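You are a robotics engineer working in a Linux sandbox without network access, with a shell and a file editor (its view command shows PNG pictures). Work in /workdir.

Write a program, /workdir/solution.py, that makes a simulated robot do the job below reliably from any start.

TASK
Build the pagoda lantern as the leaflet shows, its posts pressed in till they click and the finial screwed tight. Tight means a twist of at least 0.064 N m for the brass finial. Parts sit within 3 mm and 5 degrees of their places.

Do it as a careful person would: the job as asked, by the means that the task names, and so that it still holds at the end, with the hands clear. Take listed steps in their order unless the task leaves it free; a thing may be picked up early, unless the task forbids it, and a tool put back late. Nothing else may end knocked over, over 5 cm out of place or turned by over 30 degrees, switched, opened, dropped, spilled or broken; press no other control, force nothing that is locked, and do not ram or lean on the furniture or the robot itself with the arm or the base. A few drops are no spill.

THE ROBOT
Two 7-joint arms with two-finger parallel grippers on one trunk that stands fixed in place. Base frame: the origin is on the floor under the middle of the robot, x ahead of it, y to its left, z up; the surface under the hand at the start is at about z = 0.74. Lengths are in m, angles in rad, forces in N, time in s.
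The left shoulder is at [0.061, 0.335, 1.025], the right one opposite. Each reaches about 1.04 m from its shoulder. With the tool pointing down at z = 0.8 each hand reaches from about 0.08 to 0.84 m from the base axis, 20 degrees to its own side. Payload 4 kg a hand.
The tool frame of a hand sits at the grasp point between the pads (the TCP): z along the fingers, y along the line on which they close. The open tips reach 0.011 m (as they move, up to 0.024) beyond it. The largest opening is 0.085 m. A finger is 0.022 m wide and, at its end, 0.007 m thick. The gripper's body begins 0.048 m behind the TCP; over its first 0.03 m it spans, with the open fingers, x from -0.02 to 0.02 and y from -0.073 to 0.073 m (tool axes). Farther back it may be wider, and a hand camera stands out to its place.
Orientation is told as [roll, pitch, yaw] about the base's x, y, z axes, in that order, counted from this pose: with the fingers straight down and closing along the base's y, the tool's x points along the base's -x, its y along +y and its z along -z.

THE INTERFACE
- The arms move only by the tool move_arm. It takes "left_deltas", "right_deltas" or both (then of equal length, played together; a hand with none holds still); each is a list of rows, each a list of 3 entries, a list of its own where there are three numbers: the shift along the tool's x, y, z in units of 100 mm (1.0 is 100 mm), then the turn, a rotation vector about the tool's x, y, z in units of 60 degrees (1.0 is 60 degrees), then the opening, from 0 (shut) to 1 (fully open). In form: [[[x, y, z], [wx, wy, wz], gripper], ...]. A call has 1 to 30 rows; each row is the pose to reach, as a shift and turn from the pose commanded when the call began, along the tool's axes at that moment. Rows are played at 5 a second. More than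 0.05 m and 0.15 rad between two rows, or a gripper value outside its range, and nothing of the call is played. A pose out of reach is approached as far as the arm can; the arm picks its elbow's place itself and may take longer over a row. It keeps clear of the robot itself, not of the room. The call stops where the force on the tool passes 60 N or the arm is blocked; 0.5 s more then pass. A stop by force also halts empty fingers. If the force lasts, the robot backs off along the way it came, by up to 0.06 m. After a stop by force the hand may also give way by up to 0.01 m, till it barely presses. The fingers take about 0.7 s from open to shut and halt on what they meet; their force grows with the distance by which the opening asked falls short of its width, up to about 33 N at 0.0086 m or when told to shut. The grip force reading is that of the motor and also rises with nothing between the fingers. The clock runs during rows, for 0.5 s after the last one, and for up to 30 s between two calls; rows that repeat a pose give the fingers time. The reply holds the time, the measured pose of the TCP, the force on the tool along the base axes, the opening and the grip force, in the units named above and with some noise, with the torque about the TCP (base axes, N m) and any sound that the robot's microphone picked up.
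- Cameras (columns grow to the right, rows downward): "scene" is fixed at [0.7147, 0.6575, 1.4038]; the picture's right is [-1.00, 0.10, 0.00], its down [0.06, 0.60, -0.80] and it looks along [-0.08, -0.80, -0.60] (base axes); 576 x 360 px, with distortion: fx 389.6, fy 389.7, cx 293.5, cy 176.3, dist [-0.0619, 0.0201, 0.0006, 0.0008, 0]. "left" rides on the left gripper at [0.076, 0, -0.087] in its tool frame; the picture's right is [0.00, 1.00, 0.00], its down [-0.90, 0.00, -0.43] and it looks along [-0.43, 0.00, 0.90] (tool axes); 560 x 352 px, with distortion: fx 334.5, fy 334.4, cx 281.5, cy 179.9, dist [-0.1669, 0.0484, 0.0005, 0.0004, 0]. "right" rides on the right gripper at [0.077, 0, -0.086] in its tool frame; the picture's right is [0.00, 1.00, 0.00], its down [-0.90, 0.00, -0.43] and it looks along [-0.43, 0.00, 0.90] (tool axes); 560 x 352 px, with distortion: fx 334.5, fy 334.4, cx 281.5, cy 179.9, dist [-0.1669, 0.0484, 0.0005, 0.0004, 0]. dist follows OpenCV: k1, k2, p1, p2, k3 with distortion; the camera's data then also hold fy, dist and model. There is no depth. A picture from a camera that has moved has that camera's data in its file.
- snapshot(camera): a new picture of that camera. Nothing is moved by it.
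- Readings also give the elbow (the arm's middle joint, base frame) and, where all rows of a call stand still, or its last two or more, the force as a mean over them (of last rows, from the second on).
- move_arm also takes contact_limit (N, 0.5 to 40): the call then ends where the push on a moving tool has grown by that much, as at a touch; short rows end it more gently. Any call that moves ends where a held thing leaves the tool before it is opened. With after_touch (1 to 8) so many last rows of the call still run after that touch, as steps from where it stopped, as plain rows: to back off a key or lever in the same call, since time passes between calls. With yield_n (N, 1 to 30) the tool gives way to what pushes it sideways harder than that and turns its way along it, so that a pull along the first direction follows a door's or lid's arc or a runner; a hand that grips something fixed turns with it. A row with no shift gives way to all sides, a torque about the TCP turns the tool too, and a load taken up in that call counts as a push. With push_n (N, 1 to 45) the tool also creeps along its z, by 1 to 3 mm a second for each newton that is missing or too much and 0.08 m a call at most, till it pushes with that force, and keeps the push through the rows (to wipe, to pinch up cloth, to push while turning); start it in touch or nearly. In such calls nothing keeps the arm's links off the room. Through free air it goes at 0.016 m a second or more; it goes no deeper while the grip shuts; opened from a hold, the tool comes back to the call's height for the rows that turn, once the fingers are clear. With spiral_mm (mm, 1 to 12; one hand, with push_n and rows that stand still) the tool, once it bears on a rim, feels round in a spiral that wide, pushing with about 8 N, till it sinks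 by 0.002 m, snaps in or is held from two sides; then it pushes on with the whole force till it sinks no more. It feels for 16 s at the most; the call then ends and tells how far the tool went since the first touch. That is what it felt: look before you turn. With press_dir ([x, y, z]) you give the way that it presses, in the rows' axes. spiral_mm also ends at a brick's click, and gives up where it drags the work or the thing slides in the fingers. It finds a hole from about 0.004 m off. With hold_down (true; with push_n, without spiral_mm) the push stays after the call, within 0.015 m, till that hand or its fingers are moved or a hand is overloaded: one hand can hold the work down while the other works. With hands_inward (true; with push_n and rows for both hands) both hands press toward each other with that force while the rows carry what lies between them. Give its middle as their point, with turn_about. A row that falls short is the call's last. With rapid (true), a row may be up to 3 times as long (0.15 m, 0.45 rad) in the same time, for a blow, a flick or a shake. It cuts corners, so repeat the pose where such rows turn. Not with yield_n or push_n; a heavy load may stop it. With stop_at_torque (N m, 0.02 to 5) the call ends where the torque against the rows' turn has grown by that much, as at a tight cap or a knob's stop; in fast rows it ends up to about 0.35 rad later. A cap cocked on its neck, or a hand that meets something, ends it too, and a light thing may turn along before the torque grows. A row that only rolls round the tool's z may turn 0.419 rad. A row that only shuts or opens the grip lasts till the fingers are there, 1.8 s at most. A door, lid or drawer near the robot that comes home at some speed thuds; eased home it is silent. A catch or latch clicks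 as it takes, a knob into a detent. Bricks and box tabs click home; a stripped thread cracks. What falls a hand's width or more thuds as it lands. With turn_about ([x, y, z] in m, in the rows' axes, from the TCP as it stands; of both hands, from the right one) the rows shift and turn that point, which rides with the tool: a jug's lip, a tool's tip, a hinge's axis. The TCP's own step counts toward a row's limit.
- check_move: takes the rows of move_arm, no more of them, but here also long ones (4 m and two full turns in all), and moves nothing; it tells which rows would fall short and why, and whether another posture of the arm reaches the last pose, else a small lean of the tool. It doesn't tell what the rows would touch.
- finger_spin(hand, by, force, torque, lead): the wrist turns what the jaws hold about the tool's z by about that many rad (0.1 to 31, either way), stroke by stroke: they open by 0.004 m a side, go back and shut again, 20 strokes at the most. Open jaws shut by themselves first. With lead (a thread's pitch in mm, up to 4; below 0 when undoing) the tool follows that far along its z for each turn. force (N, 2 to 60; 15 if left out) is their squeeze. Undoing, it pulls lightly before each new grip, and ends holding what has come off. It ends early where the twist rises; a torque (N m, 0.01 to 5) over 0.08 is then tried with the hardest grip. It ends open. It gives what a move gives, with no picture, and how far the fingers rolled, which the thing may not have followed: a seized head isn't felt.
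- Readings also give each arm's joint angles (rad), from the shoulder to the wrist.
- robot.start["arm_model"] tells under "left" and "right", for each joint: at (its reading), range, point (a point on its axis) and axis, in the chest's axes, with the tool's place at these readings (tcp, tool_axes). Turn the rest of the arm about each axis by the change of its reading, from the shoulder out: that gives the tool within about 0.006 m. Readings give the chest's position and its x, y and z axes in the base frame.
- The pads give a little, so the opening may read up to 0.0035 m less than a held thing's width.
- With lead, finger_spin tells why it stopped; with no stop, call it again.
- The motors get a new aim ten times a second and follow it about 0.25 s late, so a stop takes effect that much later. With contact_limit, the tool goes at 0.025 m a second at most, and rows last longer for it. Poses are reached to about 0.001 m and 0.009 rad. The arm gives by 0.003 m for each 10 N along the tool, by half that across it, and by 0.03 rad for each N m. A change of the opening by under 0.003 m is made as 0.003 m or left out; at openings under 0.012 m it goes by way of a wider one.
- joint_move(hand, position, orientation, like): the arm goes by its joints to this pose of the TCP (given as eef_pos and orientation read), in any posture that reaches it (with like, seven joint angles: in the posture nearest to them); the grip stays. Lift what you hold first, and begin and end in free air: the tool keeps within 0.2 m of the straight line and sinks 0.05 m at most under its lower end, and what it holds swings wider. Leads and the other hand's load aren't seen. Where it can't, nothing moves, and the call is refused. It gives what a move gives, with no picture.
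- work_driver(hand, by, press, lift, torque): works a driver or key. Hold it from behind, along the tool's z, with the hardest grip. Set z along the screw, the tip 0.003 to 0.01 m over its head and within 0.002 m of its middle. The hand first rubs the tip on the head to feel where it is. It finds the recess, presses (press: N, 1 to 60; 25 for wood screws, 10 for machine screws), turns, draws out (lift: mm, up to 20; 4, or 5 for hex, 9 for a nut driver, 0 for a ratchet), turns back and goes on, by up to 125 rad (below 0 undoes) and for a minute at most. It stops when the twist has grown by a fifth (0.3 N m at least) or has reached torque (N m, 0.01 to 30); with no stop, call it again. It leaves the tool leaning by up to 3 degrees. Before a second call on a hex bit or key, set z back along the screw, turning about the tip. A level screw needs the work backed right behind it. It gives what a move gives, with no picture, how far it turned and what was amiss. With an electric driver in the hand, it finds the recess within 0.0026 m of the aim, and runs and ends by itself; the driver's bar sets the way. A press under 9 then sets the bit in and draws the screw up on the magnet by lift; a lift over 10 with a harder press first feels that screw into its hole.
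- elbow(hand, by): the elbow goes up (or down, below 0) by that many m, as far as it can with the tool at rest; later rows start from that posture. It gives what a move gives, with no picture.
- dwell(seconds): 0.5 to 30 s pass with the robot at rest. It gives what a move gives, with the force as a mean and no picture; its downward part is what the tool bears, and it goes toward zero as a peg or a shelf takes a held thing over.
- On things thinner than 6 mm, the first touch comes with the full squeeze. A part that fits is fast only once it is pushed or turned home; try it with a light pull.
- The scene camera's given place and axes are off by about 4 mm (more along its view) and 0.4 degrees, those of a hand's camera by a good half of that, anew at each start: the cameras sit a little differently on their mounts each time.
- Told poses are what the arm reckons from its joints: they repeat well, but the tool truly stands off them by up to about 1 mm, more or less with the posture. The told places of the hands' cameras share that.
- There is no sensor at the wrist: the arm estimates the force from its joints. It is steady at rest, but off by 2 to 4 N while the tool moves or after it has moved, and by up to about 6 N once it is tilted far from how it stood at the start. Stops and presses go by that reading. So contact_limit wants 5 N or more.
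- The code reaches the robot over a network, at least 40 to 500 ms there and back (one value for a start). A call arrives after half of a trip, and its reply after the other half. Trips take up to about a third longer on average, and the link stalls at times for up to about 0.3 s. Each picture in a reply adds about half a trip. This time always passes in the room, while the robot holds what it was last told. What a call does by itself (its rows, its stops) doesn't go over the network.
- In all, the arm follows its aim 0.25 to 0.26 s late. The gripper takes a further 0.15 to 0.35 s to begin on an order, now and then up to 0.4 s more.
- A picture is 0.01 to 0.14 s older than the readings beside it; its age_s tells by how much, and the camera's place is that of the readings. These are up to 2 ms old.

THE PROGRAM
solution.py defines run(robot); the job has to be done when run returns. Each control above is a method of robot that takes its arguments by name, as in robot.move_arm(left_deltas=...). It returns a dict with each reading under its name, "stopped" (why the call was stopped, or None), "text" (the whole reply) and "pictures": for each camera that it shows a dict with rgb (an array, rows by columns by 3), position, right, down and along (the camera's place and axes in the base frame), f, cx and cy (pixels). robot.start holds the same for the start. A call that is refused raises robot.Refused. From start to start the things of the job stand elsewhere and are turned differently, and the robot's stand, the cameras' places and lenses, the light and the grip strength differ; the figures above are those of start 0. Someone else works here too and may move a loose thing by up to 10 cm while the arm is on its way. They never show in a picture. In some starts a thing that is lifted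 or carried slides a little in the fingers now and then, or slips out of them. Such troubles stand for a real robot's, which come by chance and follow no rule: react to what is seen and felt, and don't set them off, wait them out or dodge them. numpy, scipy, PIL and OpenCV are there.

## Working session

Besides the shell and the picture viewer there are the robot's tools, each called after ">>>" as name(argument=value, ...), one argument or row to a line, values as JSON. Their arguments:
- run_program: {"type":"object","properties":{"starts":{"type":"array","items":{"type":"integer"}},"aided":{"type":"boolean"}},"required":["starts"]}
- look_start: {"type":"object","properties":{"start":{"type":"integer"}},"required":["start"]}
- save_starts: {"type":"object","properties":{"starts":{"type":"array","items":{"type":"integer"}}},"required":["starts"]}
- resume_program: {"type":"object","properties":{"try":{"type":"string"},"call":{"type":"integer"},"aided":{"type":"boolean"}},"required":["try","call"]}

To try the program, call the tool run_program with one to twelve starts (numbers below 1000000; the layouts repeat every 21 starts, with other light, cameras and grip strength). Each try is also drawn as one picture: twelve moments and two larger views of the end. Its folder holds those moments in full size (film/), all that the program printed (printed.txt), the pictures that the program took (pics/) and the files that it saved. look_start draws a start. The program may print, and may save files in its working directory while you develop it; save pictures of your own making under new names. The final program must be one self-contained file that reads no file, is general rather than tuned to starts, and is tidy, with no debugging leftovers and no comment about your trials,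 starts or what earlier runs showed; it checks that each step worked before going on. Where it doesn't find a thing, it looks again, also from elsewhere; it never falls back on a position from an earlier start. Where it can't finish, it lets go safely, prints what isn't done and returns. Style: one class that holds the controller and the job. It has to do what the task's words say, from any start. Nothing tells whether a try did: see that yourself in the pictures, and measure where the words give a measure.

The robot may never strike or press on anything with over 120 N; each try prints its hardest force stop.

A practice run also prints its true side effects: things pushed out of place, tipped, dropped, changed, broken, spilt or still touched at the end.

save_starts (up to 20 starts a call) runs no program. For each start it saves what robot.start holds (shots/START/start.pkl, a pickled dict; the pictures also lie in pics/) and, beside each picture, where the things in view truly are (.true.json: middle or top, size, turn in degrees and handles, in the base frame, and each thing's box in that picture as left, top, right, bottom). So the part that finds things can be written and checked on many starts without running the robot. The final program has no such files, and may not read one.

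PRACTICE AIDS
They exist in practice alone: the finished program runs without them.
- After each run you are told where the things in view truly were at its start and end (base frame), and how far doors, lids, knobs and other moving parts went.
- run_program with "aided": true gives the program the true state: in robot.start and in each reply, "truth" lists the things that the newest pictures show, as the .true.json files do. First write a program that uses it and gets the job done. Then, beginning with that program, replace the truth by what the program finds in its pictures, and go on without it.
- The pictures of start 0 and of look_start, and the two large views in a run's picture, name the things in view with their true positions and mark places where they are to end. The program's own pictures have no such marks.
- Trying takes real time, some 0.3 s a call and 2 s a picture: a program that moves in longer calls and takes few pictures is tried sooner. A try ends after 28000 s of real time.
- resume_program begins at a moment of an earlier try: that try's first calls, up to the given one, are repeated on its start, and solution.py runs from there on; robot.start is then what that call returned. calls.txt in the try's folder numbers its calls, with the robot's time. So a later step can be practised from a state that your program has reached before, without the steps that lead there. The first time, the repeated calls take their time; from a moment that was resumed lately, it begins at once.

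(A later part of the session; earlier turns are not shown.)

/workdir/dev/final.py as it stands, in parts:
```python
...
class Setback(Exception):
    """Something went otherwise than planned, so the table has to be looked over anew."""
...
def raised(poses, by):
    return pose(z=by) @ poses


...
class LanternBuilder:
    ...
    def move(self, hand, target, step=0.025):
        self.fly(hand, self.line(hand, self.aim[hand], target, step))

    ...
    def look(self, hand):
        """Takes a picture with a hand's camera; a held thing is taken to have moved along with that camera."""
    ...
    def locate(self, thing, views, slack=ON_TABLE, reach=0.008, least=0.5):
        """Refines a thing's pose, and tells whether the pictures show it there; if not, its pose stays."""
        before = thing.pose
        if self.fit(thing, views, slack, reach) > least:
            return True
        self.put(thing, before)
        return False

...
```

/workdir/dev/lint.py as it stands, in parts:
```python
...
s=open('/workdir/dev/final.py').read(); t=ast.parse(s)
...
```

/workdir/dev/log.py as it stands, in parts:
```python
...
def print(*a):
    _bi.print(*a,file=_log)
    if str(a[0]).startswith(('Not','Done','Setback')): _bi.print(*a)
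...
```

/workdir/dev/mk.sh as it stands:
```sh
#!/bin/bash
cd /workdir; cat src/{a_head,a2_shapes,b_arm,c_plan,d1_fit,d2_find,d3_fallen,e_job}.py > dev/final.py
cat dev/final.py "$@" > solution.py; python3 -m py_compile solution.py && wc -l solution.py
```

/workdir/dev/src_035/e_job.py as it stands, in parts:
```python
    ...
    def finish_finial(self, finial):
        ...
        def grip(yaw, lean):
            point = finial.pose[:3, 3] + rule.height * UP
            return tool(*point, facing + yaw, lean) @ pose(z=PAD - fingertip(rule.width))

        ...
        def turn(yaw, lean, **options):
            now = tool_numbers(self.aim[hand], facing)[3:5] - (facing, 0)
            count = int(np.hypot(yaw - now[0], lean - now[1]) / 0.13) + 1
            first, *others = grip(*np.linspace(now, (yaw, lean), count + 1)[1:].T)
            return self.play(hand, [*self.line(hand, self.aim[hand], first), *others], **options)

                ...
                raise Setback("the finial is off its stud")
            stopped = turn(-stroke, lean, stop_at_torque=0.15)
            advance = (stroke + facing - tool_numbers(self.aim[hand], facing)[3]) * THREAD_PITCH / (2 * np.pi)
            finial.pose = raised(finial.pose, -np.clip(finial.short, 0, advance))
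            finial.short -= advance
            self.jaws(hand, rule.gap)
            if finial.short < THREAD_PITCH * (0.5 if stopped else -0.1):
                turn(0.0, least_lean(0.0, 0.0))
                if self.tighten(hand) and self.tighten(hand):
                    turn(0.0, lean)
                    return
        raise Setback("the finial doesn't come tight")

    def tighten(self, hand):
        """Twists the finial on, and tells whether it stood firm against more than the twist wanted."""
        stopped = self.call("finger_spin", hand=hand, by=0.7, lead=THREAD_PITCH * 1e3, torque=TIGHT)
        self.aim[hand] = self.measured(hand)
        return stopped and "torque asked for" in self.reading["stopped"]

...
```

```bash
cd /workdir && cat src/d2_find.py src/d3_fallen.py; cat dev/log.py
```

```text
    # ---------------------------------------------------------------- finding the things

    def group(self, thing):
        return [thing] + [other for other in self.things if other.holder is thing]

    def put(self, thing, where):
        motion = where @ np.linalg.inv(thing.pose)
        for member in self.group(thing):
            member.pose = motion @ member.pose

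    def evidence(self, views, colour, height):
        """For each picture, how far every other cell of the map looks like a material, and which it shows."""
        likes, shown = [], []
        for view in views:
            camera = self.camera(view)
            pixels = project(view, camera, MAP_POINTS + height * UP)
            fingers = project(view, camera, placed(view.tool, np.array([[PAD, 0, fingertip(view.opening)]])))
            likes.append(likeness(self.sample(view, pixels), colour))
            shown.append(((pixels > 0) & (pixels < (view.rgb.shape[1] - 1, fingers[0, 1] - 2))).all(-1))
        return np.array(likes) * shown, np.array(shown)

    def matches(self, thing, stance, views):
        """The places at which the pictures have the colours of a thing in that stance, with their scores."""
        half = int(np.linalg.norm(placed(stance, box_points(BOXES[thing.kind][0]))[:, :2], axis=1).max() / 2 / CELL) + 4
        x, y = np.mgrid[-half:half + 1, -half:half + 1] * 2 * CELL
        bodies = [(stance @ np.linalg.inv(thing.pose) @ member.pose, SHAPES[member.kind])
                  for member in self.group(thing) if member.kind != "pane"]
        rays = unit(np.stack([x, y, 0 * x + TABLE - 20], -1)).reshape(-1, 3)
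        owner, colour, depth = (hits.reshape(x.shape) for hits in cast(20 * UP, rays, bodies))
        height = 20 - np.minimum(depth, 20)
        patches = [(colour == name) & (height // 0.012 == level) for name in COLOURS
                   for level in np.unique(height[colour == name] // 0.012)]
        total = sum(np.sqrt(patch.sum()) for patch in patches)
        rim = binary_dilation(owner >= 0, iterations=3) & ~binary_dilation(owner >= 0)
        layers = [(colour[patch][0], height[patch].mean(), patch / np.sqrt(patch.sum()) / total)
                  for patch in sorted(patches, key=np.sum)]
        layers += [(*layers[-1][:2], -0.5 * rim / rim.sum()), ("table", TABLE, 0.4 * rim / rim.sum())]
        yaws = np.arange(64) * np.pi / 32
        scores = np.zeros((len(yaws), *MAP_POINTS.shape[:2]), np.float32)
        for name, level, weights in layers:
            likes, shown = self.evidence(views, name, level)
            mean = (likes.sum(0) / (shown.sum(0) + 0.3)).astype(np.float32)
            for score, yaw in zip(scores, yaws):
                turn = cv2.getRotationMatrix2D((half, half), np.degrees(yaw), 1)
                score += cv2.filter2D(mean, -1, cv2.warpAffine(weights, turn, x.shape))
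        peaks = (scores > 0.45) & (scores == maximum_filter(scores, (25, 9, 9), mode="wrap"))
        return [(scores[way, row, column], pose(*MAP_POINTS[row, column, :2], 0.0, yaws[way] + turn) @ stance)
                for way, row, column in np.argwhere(peaks) for turn in ([0.0] if upright(stance) else [0.0, -0.5, 0.5])]

    def locate(self, thing, views, slack=ON_TABLE, reach=0.008, least=0.5):
        """Refines a thing's pose, and tells whether the pictures show it there; if not, its pose stays."""
        before = thing.pose
        if self.fit(thing, views, slack, reach) > least:
            return True
        self.put(thing, before)
        return False

    def find(self, thing, views):
        """Searches the whole table for a thing that is broad enough to stand out; tells whether it was found."""
        if thing.kind in ("post", "pane"):
            return False
        matches = [match for stance in stances(thing.kind) for match in self.matches(thing, stance, views)]
        tried, best, share = [], thing.pose, 0.0
        for _, where in sorted(matches, key=lambda match: -match[0]):
            repeated = upright(where) and any(upright(other) and distance(where, other) < 0.012 for other in tried)
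            if share < 0.75 and len(tried) < 60 and not repeated:
                tried.append(where)
                self.put(thing, where)
                fitting = self.fit(thing, views, ON_TABLE, min(max(BOXES[thing.kind][0]) / 4, 0.024))
                if fitting > share:
                    best, share = thing.pose, fitting
        self.put(thing, best)
        return share > 0.6

    def confirm(self, thing, view):
        """Makes sure from a close view that a thing is where it was, and refines its pose."""
        if not self.locate(thing.holder or thing, [view]):
            raise Setback(f"the {(thing.holder or thing).kind} is no longer where it was")
        if thing.holder and not self.locate(thing, [view], IN_PLACE, 0.003, 0.4):
            thing.holder = None
            raise Setback(f"the {thing.kind} is not in its place")

    def view_of(self, hand, thing, yaw=0.0, lean=0.44):
        """Looks at a thing from nearby, with the hand turned and leaning as nearly like this as it can."""
        yaws, leans = (a.ravel() for a in np.meshgrid(np.arange(-13, 14) / 10, np.arange(-4, 18) / 20))
        targets = tool(*middle(thing), self.bearing(hand, thing.pose) + yaws, leans) @ pose(0.002, 0.0, -0.175)
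        cost = 0.1 * self.strain(hand, raised(targets, 0.02), 0.55) + (yaws - yaw) ** 2 + 4 * (leans - lean) ** 2
        if not np.isfinite(cost).any():
            raise Setback(f"the {thing.kind} is out of reach")
        self.travel(hand, targets[cost.argmin()], FULL_OPENING)
        return self.look(hand)

    def views_round(self, hand, thing):
        return [self.view_of(hand, thing, *way) for way in ((-1.3, 0.25), (0.0, 0.7), (0.0, -0.1), (1.3, 0.25))]

    def overview(self, attempt):
        """Pictures of the whole table from above, taken from other places at each attempt."""
        shift = 0.03 * min(attempt, 1) * np.array([np.cos(2.4 * attempt), np.sin(2.4 * attempt)])
        views = []
        for hand in sorted(HANDS, key=lambda hand: -distance(self.aim[hand], self.rest_pose(hand))):
            for spot in ((0.5, 0.1), (0.66, 0.1), (0.66, 0.32), (0.5, 0.32)):
                x, y = spot + shift
                self.travel(hand, tool(x, y * np.sign(self.shoulder[hand][1]), 1.08, 0.0, 0.5), FULL_OPENING)
                views.append(self.look(hand))
        return views

    def calibrate(self, views):
        """Finds each camera's colour cast from the table, and how it truly sits from views round the plinth."""
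        for hand in HANDS:
            colours = np.concatenate([view.rgb[:200:4, ::4].reshape(-1, 3) for view in views if view.hand == hand])
            greys = colours[(colours.max(1) < 1.35 * colours.min(1)) & (colours.min(1) > 80)]
            self.balance[hand], self.mount[hand] = 160 / np.median(greys, 0), np.eye(4)
        matches = self.matches(self.plinth, pose(z=TABLE), views)
        if not matches:
            raise Setback("the plinth is not to be seen")
        self.plinth.pose = max(matches, key=lambda match: match[0])[1]
        for hand in (views[-1].hand, views[0].hand):
            own = [view for view in views if view.hand == hand] + self.views_round(hand, self.plinth)
            if self.fit(self.plinth, own, ON_TABLE, 0.012, ON_MOUNT) < 0.6:
                raise Setback("the plinth is no longer where it was")

    def map_table(self, views):
        """Maps where the table is bare, and gives a height to all else on it that doesn't belong to the job."""
        self.clutter = np.full(MAP_SIZE, TABLE, np.float32)
        known = self.padded(self.heights(self.things), 0.012)[::2, ::2] > TABLE + 0.013
        grey = self.evidence(views, "table", TABLE)[0].max(0) > 0.5
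        patches = label(binary_opening(grey | known, iterations=3))[0]
        table = patches == np.bincount(patches.ravel())[1:].argmax() + 1
        foreign = binary_opening(np.maximum.accumulate(table & ~known) & ~table, iterations=3)
        heights = foreign * np.minimum(0.05 + 1.2 * CELL * distance_transform_edt(foreign), 0.15)
        self.clutter += np.kron(heights, np.ones((2, 2)))
        self.bare = np.kron(table, np.ones((2, 2))) > 0

    def seek(self, thing, views):
        """Looks for a thing where it was, then where it may have fallen, then all over; tells whether it was found."""
        if thing.holder and (thing.holder is self.plinth or thing.last_held is None):
            return True
        before = thing.pose
        if self.locate(thing, views, IN_PLACE if thing.holder else ON_TABLE):
            return True
        if self.recover(thing, views) or self.find(thing, views):
            thing.holder = None
            return True
        self.put(thing, before)
        return False

    def survey(self, attempt):
        """Looks the table over, and finds every thing that isn't where it was."""
        views = self.overview(attempt)
        if self.bare is None:
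            self.calibrate(views)
        missing = [thing.kind for thing in self.things if not self.seek(thing, views)]
        if self.bare is None or not missing:
            self.map_table(views)
        if missing:
            raise Setback(f"the {missing[0]} is not to be seen")

    # ---------------------------------------------------------------- finding a part that has fallen

    def surplus(self, thing, view):
        """A picture that is 1 where it has a thing's colour, 0 where something else accounts for that, else -1."""
        colour = SHAPES[thing.kind][0].colour
        covered = {name: np.zeros(view.rgb.shape[:2], np.uint8) for name in (colour, "hand")}
        for frame, solids in self.scene(view, [thing])[1:]:
            for piece in solids:
                if piece.colour in covered:
                    pixels = project(view, self.camera(view), placed(frame, piece.points)).round().astype(np.int32)
                    cv2.fillConvexPoly(covered[piece.colour], cv2.convexHull(pixels), 1)
        picture = 2 * likeness(view.rgb * self.balance[view.hand], colour) - 1
        picture = np.minimum(picture, ~binary_dilation(covered[colour], iterations=2))
        return np.where(covered["hand"], 0, picture).astype(np.float32)

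    def search(self, thing, views):
        """The resting pose, near where a thing was last held, in which it best covers the surplus of its colour."""
        pictures, random = [self.surplus(thing, view) for view in views], np.random.default_rng(0)
        ground = self.heights([other for other in self.things if other is not thing])
        body = solid("", np.vstack([piece.points for piece in SHAPES[thing.kind]]))
        points = random.uniform(body.points.min(0), body.points.max(0), (500, 3))
        points = points[(points @ body.planes[:, :3].T + body.planes[:, 3]).max(1) < 0][:100]
        centre = points.mean(0)
        points -= centre

        def seen(spots):
            for view, picture in zip(views, pictures):
                pixels = project(view, self.camera(view), spots).astype(np.float32)
                yield cv2.remap(picture, pixels, None, cv2.INTER_LINEAR), pixels - pixels.mean(1, keepdims=True)

        def scores(poses):
            cover = sum(values.mean(1) * np.sqrt(abs(np.linalg.det(pixels.transpose(0, 2, 1) @ pixels)))
                        for values, pixels in seen(placed(poses, points)))
            return cover * (1 - 20 * np.minimum(abs(self.headroom(poses, points, ground)), 0.02))

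        floor = MAP_POINTS[np.linalg.norm(MAP_POINTS[..., :2] - thing.last_held, axis=-1) < SCATTER]
        spots = floor + (TABLE + np.arange(1, 28)[:, None, None] * 0.008) * UP
        seeds = spots.reshape(-1, 3)[np.argsort(-sum(values for values, _ in seen(spots)), axis=None)[:200]]
        yaw, roll = random.uniform(0, 2 * np.pi, (2, 6000))
        lean = np.clip(random.uniform(-1, 2, 6000), 0, 1) * np.pi / 2
        poses = pose(*random.choice(seeds, 6000).T, yaw, lean) @ pose(*random.choice(points, 6000).T, roll)
        sizes = np.outer(np.linspace(0, 1, 20), np.repeat([0.01, 0.25], 3))
        for spread in np.geomspace(1, 0.05, 12):
            best = poses[np.argsort(-scores(poses))[:100]]
            steps = spread * sizes * random.normal(size=(100, 20, 6))
            poses = (best[:, None] @ pose(*np.moveaxis(steps, -1, 0))).reshape(-1, 4, 4)
        return best[0] @ pose(*-centre)

    def pin_down(self, thing, views):
        """Fits a roughly placed thing either end up, and tells the share of its outline that the pictures show.

        The votive's ends look alike; its top is taken to point up, or away from where it fell.
        """
        away = middle(thing) - (*thing.last_held, TABLE - 0.05)
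        ends = sorted([thing.pose, thing.pose @ pose(z=BOXES[thing.kind][0][3], lean=np.pi)],
                      key=lambda end: -end[:3, 2] @ away)[:1 if thing.kind == "votive" else 2]
        starts = [end @ pose(yaw=roll) for end in ends for roll in (0.0, 0.5, 1.0)]
        share, best = self.best_fit(thing, starts, views, ANYHOW, 0.01), thing.pose
        if upright(best):
            thing.pose = pose(*best[:3, 3], yaw_of(best))
            if not self.locate(thing, views, SLIDING, least=share - 0.05):
                thing.pose = best
        else:
            thing.pose = pose(*best[:3, 3], np.arctan2(-best[1, 2], -best[0, 2]), np.arccos(best[2, 2]))
        return share

    def recover(self, thing, views):
        """Looks for a part round where it was last held, however it lies, and tells whether it was found."""
        if thing.last_held is None or thing.kind in ("plinth", "pane"):
            return False
        thing.pose = self.search(thing, views)
        return (self.pin_down(thing, views) > 0.4
                and self.pin_down(thing, views + self.views_round(self.nearest_hand(thing), thing)) > 0.6)


import pickle as _pk, time as _tm, builtins as _bi
_log=open('log.txt','w',buffering=1); _S=Record(n=0,truth=[],b=None,depth=0)
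np.set_printoptions(suppress=True,linewidth=200)
def print(*a):
    _bi.print(*a,file=_log)
    if str(a[0]).startswith(('Not','Done','Setback')): _bi.print(*a)
def _wrap(name,show):
    f=getattr(LanternBuilder,name)
    def g(self,*a,**k):
        _S.b=self; r=f(self,*a,**k); s=show(self,r,*a,**k)
        if s: print('%6.1f'%self.reading['time_s'],name,s)
        return r
    setattr(LanternBuilder,name,g)
def _call(self,r,control,**k):
    if control=='snapshot': return
    x=[l[:110] for l in self.reading['text'].split('\n') if not l.startswith(('left_','right_','left j','right j','chest','time_s')) and 'changed by as much' not in l and 'grown by' not in l]
    return x and control+' '+str(x)
_wrap('call',_call)
_q=open('q.txt','w',buffering=1)
def _cq(s,r,control,**k):
    h=k.get('hand') or k.get('camera') or ('left' if 'left_deltas' in k else 'right')
    _bi.print(h,s.reading['time_s'],*s.reading[h+'_joint angles'],*tool_numbers(s.measured(h)).round(4),s.reading[h+'_opening'],*s.reading[h+'_contact_force'],file=_q)
_wrap('call',_cq)
_NAMES={'lantern plinth':'plinth','grooved post':'post','post block':'post block','fretwork pane':'pane','pane block':'pane block','pink votive':'votive','pagoda roof':'roof','brass finial':'finial'}
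class _Robot:
    def __init__(s,r): s._r=r
    def __getattr__(s,n): return getattr(s._r,n)
    def snapshot(s,**k):
        r=s._r.snapshot(**k); _S.truth=r.get('truth') or []; return r
def _look(s,v,hand):
    _S.n+=1; v.n=_S.n; v.truth=_S.truth
    _pk.dump(dict(view={**vars(v),'rgb':v.rgb.astype(np.uint8)},time=s.reading['time_s'],mount=dict(s.mount),balance=dict(s.balance),
      things=[(t.kind,t.pose,None if t.holder is None else [o is t.holder for o in s.things].index(True),t.home) for t in s.things],
      held=s.held and ([o is s.held.thing for o in s.things].index(True),s.held.grip)),open('v%03d.pkl'%_S.n,'wb'))
_wrap('look',_look)
def _err(t,views):
    c=placed(t.pose,np.array([[0,0,BOXES[t.kind][-1][3]/2]]))[0]
    ts=[x for v in views for x in v.truth if _NAMES.get(x['name'])==t.kind]
    if not ts: return ''
    x=min(ts,key=lambda x:np.linalg.norm(c-x['centre'])); return 'err %s tilt %s'%(((c-x['centre'])*1e3).round(1),x['tilt'])
_fit=LanternBuilder.fit
def _f(s,t,views,slack,*a,**k):
    b=t.pose; q=_fit(s,t,views,slack,*a,**k)
    if (q>0.3 or len(views)==1) and slack is not ANYHOW: print('%6.1f'%s.reading['time_s'],'  fit v%d'%views[-1].n,t.kind,'q %.2f'%q,'d',((t.pose[:3,3]-b[:3,3])*1e3).round(1),_err(t,views))
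    return q
LanternBuilder.fit=_f
_wrap('calibrate',lambda s,r,v:' '.join('%s %s %s'%(h,(s.mount[h][:3,3]*1e3).round(1),(Rotation.from_matrix(s.mount[h][:3,:3]).as_rotvec()*1e3).round(1)) for h in HANDS))
def _map(s,r,v):
    h=s.heights(s.things); im=np.dstack([np.clip((h-TABLE)*1700,0,255),s.bare*120,(s.clutter>TABLE)*160]).astype(np.uint8); cv2.imwrite('map%03d.png'%_S.n,im[::-1,::-1])
    _pk.dump(dict(things=[(t.kind,t.pose,None if t.holder is None else [o is t.holder for o in s.things].index(True),t.home) for t in s.things],clutter=s.clutter,bare=s.bare,shoulder=s.shoulder),open('state%03d.pk'%_S.n,'wb'))
    return 'cpu %.0f'%_tm.process_time()
_wrap('map_table',_map)
_wrap('take',lambda s,r,p:'%s %s %s cost %.1f %s op %.4f cpu %.0f'%(p.thing.kind,p.hand,r,p.cost,tool_numbers(s.aim[p.hand]).round(3).tolist(),s.reading[p.hand+'_opening'],_tm.process_time()))
_wrap('descend',lambda s,r,g:'short %.1f off %s'%(r*1e3,(((s.measured(s.held.hand)@np.linalg.inv(s.held.grip))[:2,3]-g[:2,3])*1e3).round(1)))
_wrap('lower',lambda s,r,*a,**k:'%s short %.1f %s'%(s.held.thing.kind,r*1e3,tool_numbers(s.aim[s.held.hand]).round(3).tolist()))
_wrap('press',lambda s,r,p,*a:'%s height %.1f %s'%(p.kind,r*1e3,s.clicked))
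_wrap('push',lambda s,r,h,f,*a,**k:'%s F %s'%(f,s.reading[h+'_contact_force']))
_wrap('put_aside',lambda s,r,t,*a:'%s -> %s %s up %.2f'%(t.kind,r,t.pose[:3,3].round(3),t.pose[2,2]))
_wrap('bring_plinth_into_reach',lambda s,r:'%s %.2f cpu %.0f'%(s.plinth.pose[:3,3].round(3),yaw_of(s.plinth.pose),_tm.process_time()))
_wrap('unwind',lambda s,r,h:'%s q %s'%(h,s.reading[h+'_joint angles']))
_wrap('pin_down',lambda s,r,t,v:'%s %.2f up %.2f %s %s'%(t.kind,r,t.pose[2,2],middle(t).round(3),_err(t,v)))
_wrap('find',lambda s,r,t,v:s.bare is not None and '%s %s'%(t.kind,r))
_run=run
def run(robot):
    try: _run(_Robot(robot))
    except Exception:
        import traceback; print(traceback.format_exc()); _bi.print('CRASH',traceback.format_exc()[-300:])
_wrap('regrip_pane',lambda s,r,*a:'op %s'%s.reading[s.held.hand+'_opening'])
```

```bash
cd /workdir && python3 - <<'E'
p='src/e_job.py'; s=open(p).read()
old='''                if self.tighten(hand) and self.tighten(hand):
                    turn(0.0, lean)
                    return
        raise Setback("the finial doesn't come tight")
'''
new='''                if self.tighten(hand) and self.tighten(hand):
                    break
        else:
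            raise Setback("the finial doesn't come tight")
        turn(0.0, lean)
        self.move(hand, raised(grip(0.0, lean), 0.045))
        if not self.locate(finial, [self.look(hand)]):
            raise Setback("the tightened finial is not seen in its place")
'''
assert old in s
open(p,'w').write(s.replace(old,new))
E
python3 dev/lint.py; dev/mk.sh dev/log.py; cp -r src dev/src_037; ls runs/035_start128 | head -20; tail -5 runs/035_start128/log.txt; tail -8 runs/035_start128/calls.txt
```

```text
unused run 1470
unused __init__ 349
unused local free_seats {'self'}
unused local matches {'score'}
no docstring: ['wrap', 'unit', 'raised', 'distance', 'yaw_of', 'upright', 'middle', 'run', 'thing', '__init__', 'measured', 'bearing', 'nearest_hand', 'move', 'rest_pose', 'rest', 'camera', 'group', 'put', 'views_round', 'shortfall', 'look_over', 'active_hand', 'undone', 'spread', 'usable', 'seen', 'scores', 'grip', 'least_lean', 'turn', 'errors']
1545 solution.py
calls.txt
film
film.png
log.txt
map016.png
pics
printed.txt
q.txt
solution.py
state016.pk
v001.pkl
v002.pkl
v003.pkl
v004.pkl
v005.pkl
v006.pkl
v007.pkl
v008.pkl
v009.pkl
v010.pkl
 935.0 call finger_spin ['fingers rolled: 0.698', 'strokes: 1']
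 942.2 call move_arm ['stopped in row 3 (right hand): the torque grew by the amount asked; the commanded pose is now the measured one']
 958.9 call finger_spin ['fingers rolled: 0.035', 'strokes: 2', 'stopped: the twist at the wrist rose to the torque asked for']
 971.6 call finger_spin ['fingers rolled: 0.035', 'strokes: 2', 'stopped: the twist at the wrist rose to the torque asked for']
Done: the lantern is built.
378 942.2 s move_arm
379 944.0 s move_arm
380 946.4 s move_arm
381 958.9 s finger_spin
382 971.6 s finger_spin
383 973.3 s move_arm
384 978.3 s move_arm
385 980.1 s move_arm
```

>>> run_program(
  starts=[128,5,11,17],
  aided=true,
)

```text
start 128: the program ran to its end; ended at 948 s after 391 calls; force stops 0; side effects: none; picture: runs/037_start128/film.png
truly, at the start (base frame, m): lantern plinth middle [0.655, -0.021, 0.756], turned -84.0 degrees; fretwork pane middle [0.625, 0.258, 0.793], turned 6.0 degrees; fretwork pane middle [0.63, 0.208, 0.793], turned 6.0 degrees; fretwork pane middle [0.636, 0.159, 0.793], turned 6.0 degrees; fretwork pane middle [0.641, 0.109, 0.793], turned 6.0 degrees; pink votive middle [0.743, 0.214, 0.77], turned 68.0 degrees; pagoda roof middle [0.817, -0.225, 0.784], turned -78.0 degrees; grooved post middle [0.618, -0.154, 0.808], turned -105.0 degrees; grooved post middle [0.602, -0.212, 0.808], turned -105.0 degrees; grooved post middle [0.66, -0.228, 0.808], turned -105.0 degrees; grooved post middle [0.676, -0.17, 0.808], turned -105.0 degrees; brass finial middle [0.817, 0.001, 0.754], turned -147.0 degrees; post block middle [0.639, -0.191, 0.751], turned -105.0 degrees; pane block middle [0.633, 0.184, 0.753], turned -84.0 degrees; drip pan middle [0.66, -0.438, 0.765], turned -90.0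 degrees; drip pan middle [0.66, -0.525, 0.765], turned -90.0 degrees
truly, at the end (base frame, m): lantern plinth middle [0.656, -0.021, 0.756], turned -84.0 degrees; fretwork pane middle [0.606, -0.026, 0.811], turned -85.0 degrees; fretwork pane middle [0.651, 0.028, 0.811], turned 6.0 degrees; fretwork pane middle [0.66, -0.071, 0.811], turned 6.0 degrees; fretwork pane middle [0.706, -0.016, 0.811], turned -84.0 degrees; pink votive middle [0.656, -0.022, 0.794], turned 82.0 degrees; pagoda roof middle [0.656, -0.021, 0.904], turned -84.0 degrees; grooved post middle [0.711, -0.066, 0.811], turned -85.0 degrees; grooved post middle [0.611, -0.076, 0.811], turned -85.0 degrees; grooved post middle [0.601, 0.024, 0.811], turned -84.0 degrees; grooved post middle [0.701, 0.034, 0.811], turned -84.0 degrees; drip pan middle [0.66, -0.438, 0.765], turned -90.0 degrees; drip pan middle [0.66, -0.525, 0.765], turned -90.0 degrees; drip pan middle [0.66, -0.612, 0.765], turned -90.0 degrees; drip pan middle [0.738, -0.481, 0.765], turned -90.0 degrees; drip pan middle [0.738, -0.569, 0.765], turned -90.0 degrees
Done: the lantern is built.

start 5: the program ran to its end; ended at 924 s after 426 calls; force stops 0; side effects: none; picture: runs/037_start5/film.png
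truly, at the start (base frame, m): lantern plinth middle [0.705, 0.017, 0.756], turned -79.0 degrees; fretwork pane middle [0.634, 0.313, 0.793], turned -2.0 degrees; fretwork pane middle [0.632, 0.263, 0.793], turned -2.0 degrees; fretwork pane middle [0.63, 0.213, 0.793], turned -2.0 degrees; fretwork pane middle [0.628, 0.163, 0.793], turned -2.0 degrees; pink votive middle [0.739, 0.249, 0.77], turned 15.0 degrees; pagoda roof middle [0.814, -0.204, 0.784], turned -94.0 degrees; grooved post middle [0.607, -0.127, 0.808], turned -100.0 degrees; grooved post middle [0.597, -0.186, 0.808], turned -100.0 degrees; grooved post middle [0.656, -0.197, 0.808], turned -100.0 degrees; grooved post middle [0.667, -0.137, 0.808], turned -100.0 degrees; brass finial middle [0.611, -0.284, 0.754], turned 111.0 degrees; drip pan middle [0.66, -0.388, 0.765], turned -90.0 degrees; pane block middle [0.631, 0.238, 0.753], turned -92.0 degrees; drip pan middle [0.66, -0.475, 0.765], turned -90.0 degrees; post block middle [0.632, -0.162, 0.751], turned -100.0 degrees
truly, at the end (base frame, m): lantern plinth middle [0.705, 0.017, 0.756], turned -79.0 degrees; fretwork pane middle [0.696, 0.065, 0.811], turned 11.0 degrees; pagoda roof middle [0.706, 0.016, 0.904], turned -79.0 degrees; grooved post middle [0.745, 0.075, 0.811], turned -79.0 degrees; grooved post middle [0.647, 0.056, 0.811], turned -79.0 degrees; brass finial middle [0.706, 0.016, 0.959], turned 83.0 degrees; drip pan middle [0.66, -0.475, 0.765], turned -90.0 degrees; drip pan middle [0.66, -0.388, 0.765], turned -90.0 degrees; drip pan middle [0.66, -0.562, 0.765], turned -90.0 degrees; drip pan middle [0.738, -0.431, 0.765], turned -90.0 degrees; drip pan middle [0.738, -0.519, 0.765], turned -90.0 degrees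; pane block middle [0.631, 0.238, 0.753], turned -93.0 degrees; peg board middle [0.75, -0.475, 0.753], turned -90.0 degrees; post block middle [0.631, -0.162, 0.751], turned -100.0 degrees; plain brass cup middle [0.835, -0.475, 0.771], turned -90.0 degrees; plain brass cup middle [0.835, -0.415, 0.771], turned -90.0 degrees
Done: the lantern is built.

start 11: the program ran to its end; ended at 870 s after 388 calls; force stops 0; side effects: none; picture: runs/037_start11/film.png
truly, at the start (base frame, m): lantern plinth middle [0.642, 0.024, 0.756], turned -91.0 degrees; fretwork pane middle [0.636, 0.293, 0.793], turned 7.0 degrees; fretwork pane middle [0.642, 0.244, 0.793], turned 7.0 degrees; fretwork pane middle [0.648, 0.194, 0.793], turned 7.0 degrees; fretwork pane middle [0.654, 0.144, 0.793], turned 7.0 degrees; pink votive middle [0.837, 0.073, 0.77], turned 19.0 degrees; pagoda roof middle [0.815, -0.126, 0.784], turned -93.0 degrees; grooved post middle [0.587, -0.186, 0.808], turned -89.0 degrees; grooved post middle [0.588, -0.246, 0.808], turned -89.0 degrees; grooved post middle [0.648, -0.245, 0.808], turned -89.0 degrees; grooved post middle [0.647, -0.185, 0.808], turned -89.0 degrees; brass finial middle [0.764, 0.174, 0.754], turned -116.0 degrees; drip pan middle [0.66, -0.388, 0.765], turned -90.0 degrees; post block middle [0.618, -0.215, 0.751], turned -89.0 degrees; pane block middle [0.645, 0.219, 0.753], turned -83.0 degrees; drip pan middle [0.66, -0.475, 0.765], turned -90.0 degrees
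truly, at the end (base frame, m): lantern plinth middle [0.642, 0.024, 0.756], turned -91.0 degrees; fretwork pane middle [0.643, 0.074, 0.811], turned -1.0 degrees; pink votive middle [0.643, 0.025, 0.794], turned -22.0 degrees; pagoda roof middle [0.642, 0.024, 0.904], turned -90.0 degrees; grooved post middle [0.693, 0.073, 0.811], turned -2.0 degrees; grooved post middle [0.593, 0.075, 0.811], turned -91.0 degrees; brass finial middle [0.642, 0.024, 0.959], turned 112.0 degrees; drip pan middle [0.66, -0.475, 0.765], turned -90.0 degrees; drip pan middle [0.66, -0.388, 0.765], turned -90.0 degrees; drip pan middle [0.66, -0.562, 0.765], turned -90.0 degrees; drip pan middle [0.738, -0.431, 0.765], turned -90.0 degrees; drip pan middle [0.738, -0.519, 0.765], turned -90.0 degrees; peg board middle [0.75, -0.475, 0.753], turned -90.0 degrees; post block middle [0.617, -0.215, 0.751], turned -89.0 degrees; pane block middle [0.645, 0.218, 0.753], turned -83.0 degrees; plain brass cup middle [0.835, -0.475, 0.771], turned -90.0 degrees
Setback: the finial slipped out of the fingers
Done: the lantern is built.

start 17: the program ran to its end; ended at 946 s after 435 calls; force stops 0; side effects: none; picture: runs/037_start17/film.png
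truly, at the start (base frame, m): lantern plinth middle [0.644, -0.011, 0.756], turned -90.0 degrees; fretwork pane middle [0.588, 0.27, 0.793], turned -3.0 degrees; fretwork pane middle [0.585, 0.22, 0.793], turned -3.0 degrees; fretwork pane middle [0.582, 0.17, 0.793], turned -3.0 degrees; fretwork pane middle [0.579, 0.12, 0.793], turned -3.0 degrees; pink votive middle [0.695, 0.154, 0.77], turned -117.0 degrees; pagoda roof middle [0.772, -0.205, 0.784], turned -85.0 degrees; grooved post middle [0.582, -0.147, 0.808], turned -104.0 degrees; grooved post middle [0.567, -0.206, 0.808], turned -104.0 degrees; grooved post middle [0.626, -0.22, 0.808], turned -104.0 degrees; grooved post middle [0.64, -0.162, 0.808], turned -104.0 degrees; brass finial middle [0.791, -0.057, 0.754], turned -110.0 degrees; pane block middle [0.584, 0.195, 0.753], turned -93.0 degrees; post block middle [0.604, -0.184, 0.751], turned -104.0 degrees; drip pan middle [0.61, -0.438, 0.765], turned -90.0 degrees; drip pan middle [0.61, -0.525, 0.765], turned -90.0 degrees
truly, at the end (base frame, m): lantern plinth middle [0.649, -0.01, 0.756], turned -92.0 degrees; fretwork pane middle [0.65, 0.04, 0.811], turned -1.0 degrees; fretwork pane middle [0.6, -0.009, 0.811], turned -92.0 degrees; fretwork pane middle [0.647, -0.06, 0.811], turned -1.0 degrees; fretwork pane middle [0.699, -0.011, 0.811], turned 89.0 degrees; pink votive middle [0.65, -0.01, 0.794], turned -117.0 degrees; pagoda roof middle [0.649, -0.01, 0.904], turned -92.0 degrees; grooved post middle [0.601, 0.042, 0.811], turned -91.0 degrees; grooved post middle [0.701, 0.039, 0.811], turned -91.0 degrees; grooved post middle [0.597, -0.058, 0.811], turned -92.0 degrees; grooved post middle [0.697, -0.061, 0.811],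 turned -93.0 degrees; brass finial middle [0.649, -0.01, 0.959], turned -86.0 degrees; drip pan middle [0.61, -0.438, 0.765], turned -90.0 degrees; drip pan middle [0.61, -0.525, 0.765], turned -90.0 degrees; drip pan middle [0.688, -0.481, 0.765], turned -90.0 degrees; drip pan middle [0.61, -0.612, 0.765], turned -90.0 degrees
Done: the lantern is built.
```

```bash
cd /workdir; for r in runs/037_*; do echo $r; tail -3 $r/log.txt; done; python3 - <<'E'
import glob,cv2,numpy as np
ims=[]
for r in sorted(glob.glob('/workdir/runs/037_*')):
    p=sorted(glob.glob(r+'/pics/*.png'))[-1]; print(p); ims.append(cv2.imread(p))
cv2.imwrite('/workdir/view/last037.png',np.vstack([np.hstack(ims[:2]),np.hstack(ims[2:])]))
E
```

```text
runs/037_start11
 861.6 call finger_spin ['fingers rolled: 0.035', 'strokes: 2', 'stopped: the twist at the wrist rose to the torque asked for']
 863.7   fit v74 finial q 0.95 d [-0.2  0.2 -0. ] err [-0.4  0.3 -0. ] tilt 0
Done: the lantern is built.
runs/037_start128
 938.5 call finger_spin ['fingers rolled: 0.035', 'strokes: 2', 'stopped: the twist at the wrist rose to the torque asked for']
 940.8   fit v62 finial q 0.93 d [-0.4 -0.3  0. ] err [-0.7 -0.5 -0. ] tilt 0
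Done: the lantern is built.
runs/037_start17
 937.2 call finger_spin ['fingers rolled: 0.035', 'strokes: 2', 'stopped: the twist at the wrist rose to the torque asked for']
 939.8   fit v62 finial q 0.92 d [-1.2 -0.5 -0. ] err [-2.2  0.  -0. ] tilt 0
Done: the lantern is built.
runs/037_start5
 915.9 call finger_spin ['fingers rolled: 0.035', 'strokes: 2', 'stopped: the twist at the wrist rose to the torque asked for']
 918.2   fit v62 finial q 0.93 d [-0.6  0.  -0. ] err [-0.9  1.2  0.1] tilt 0
Done: the lantern is built.
/workdir/runs/037_start11/pics/435_left.png
/workdir/runs/037_start128/pics/439_right.png
/workdir/runs/037_start17/pics/482_right.png
/workdir/runs/037_start5/pics/473_left.png
```

View /workdir/view/last037.png

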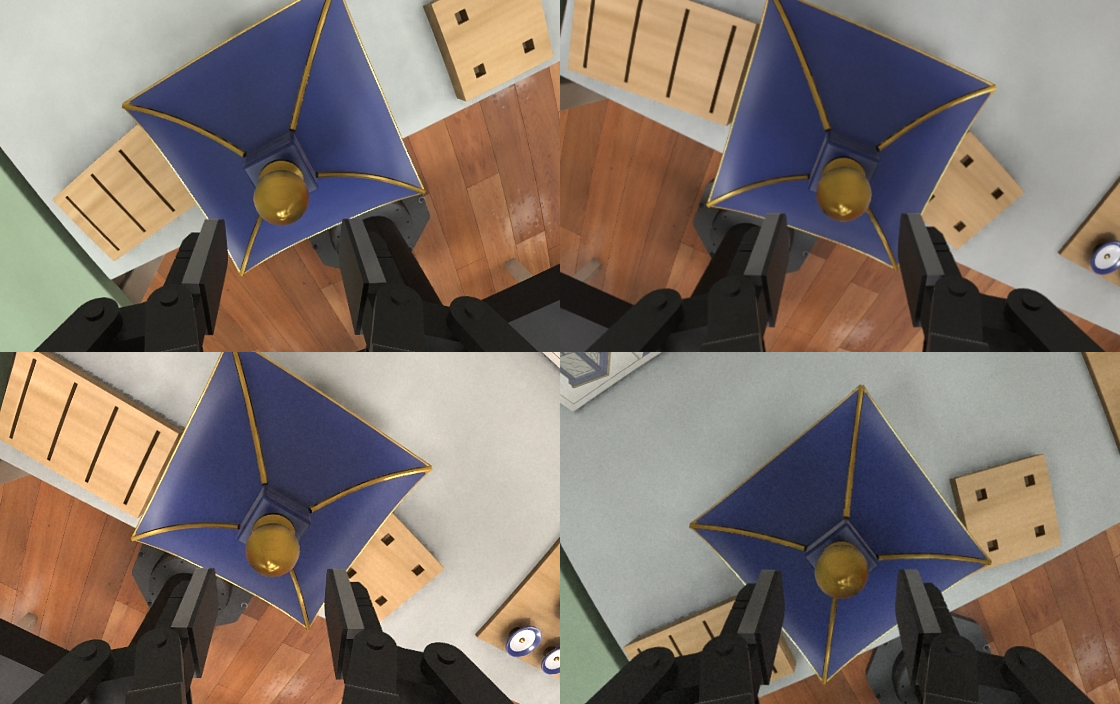

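```bash
cd /workdir && dev/mk.sh && cmp solution.py dev/final.py && grep -n "open(\|pickle\|truth\|print(" solution.py; awk 'length>120' solution.py | wc -l; md5sum solution.py
```

```text
1475 solution.py
1464:                print("Setback:", trouble)
1470:                print("Setback:", trouble)
1471:        print("Not done: " + ", ".join(self.undone()) if self.undone() else "Done: the lantern is built.")
0
6574dc2925161714d5bdee1b034d5a0c  solution.py
```

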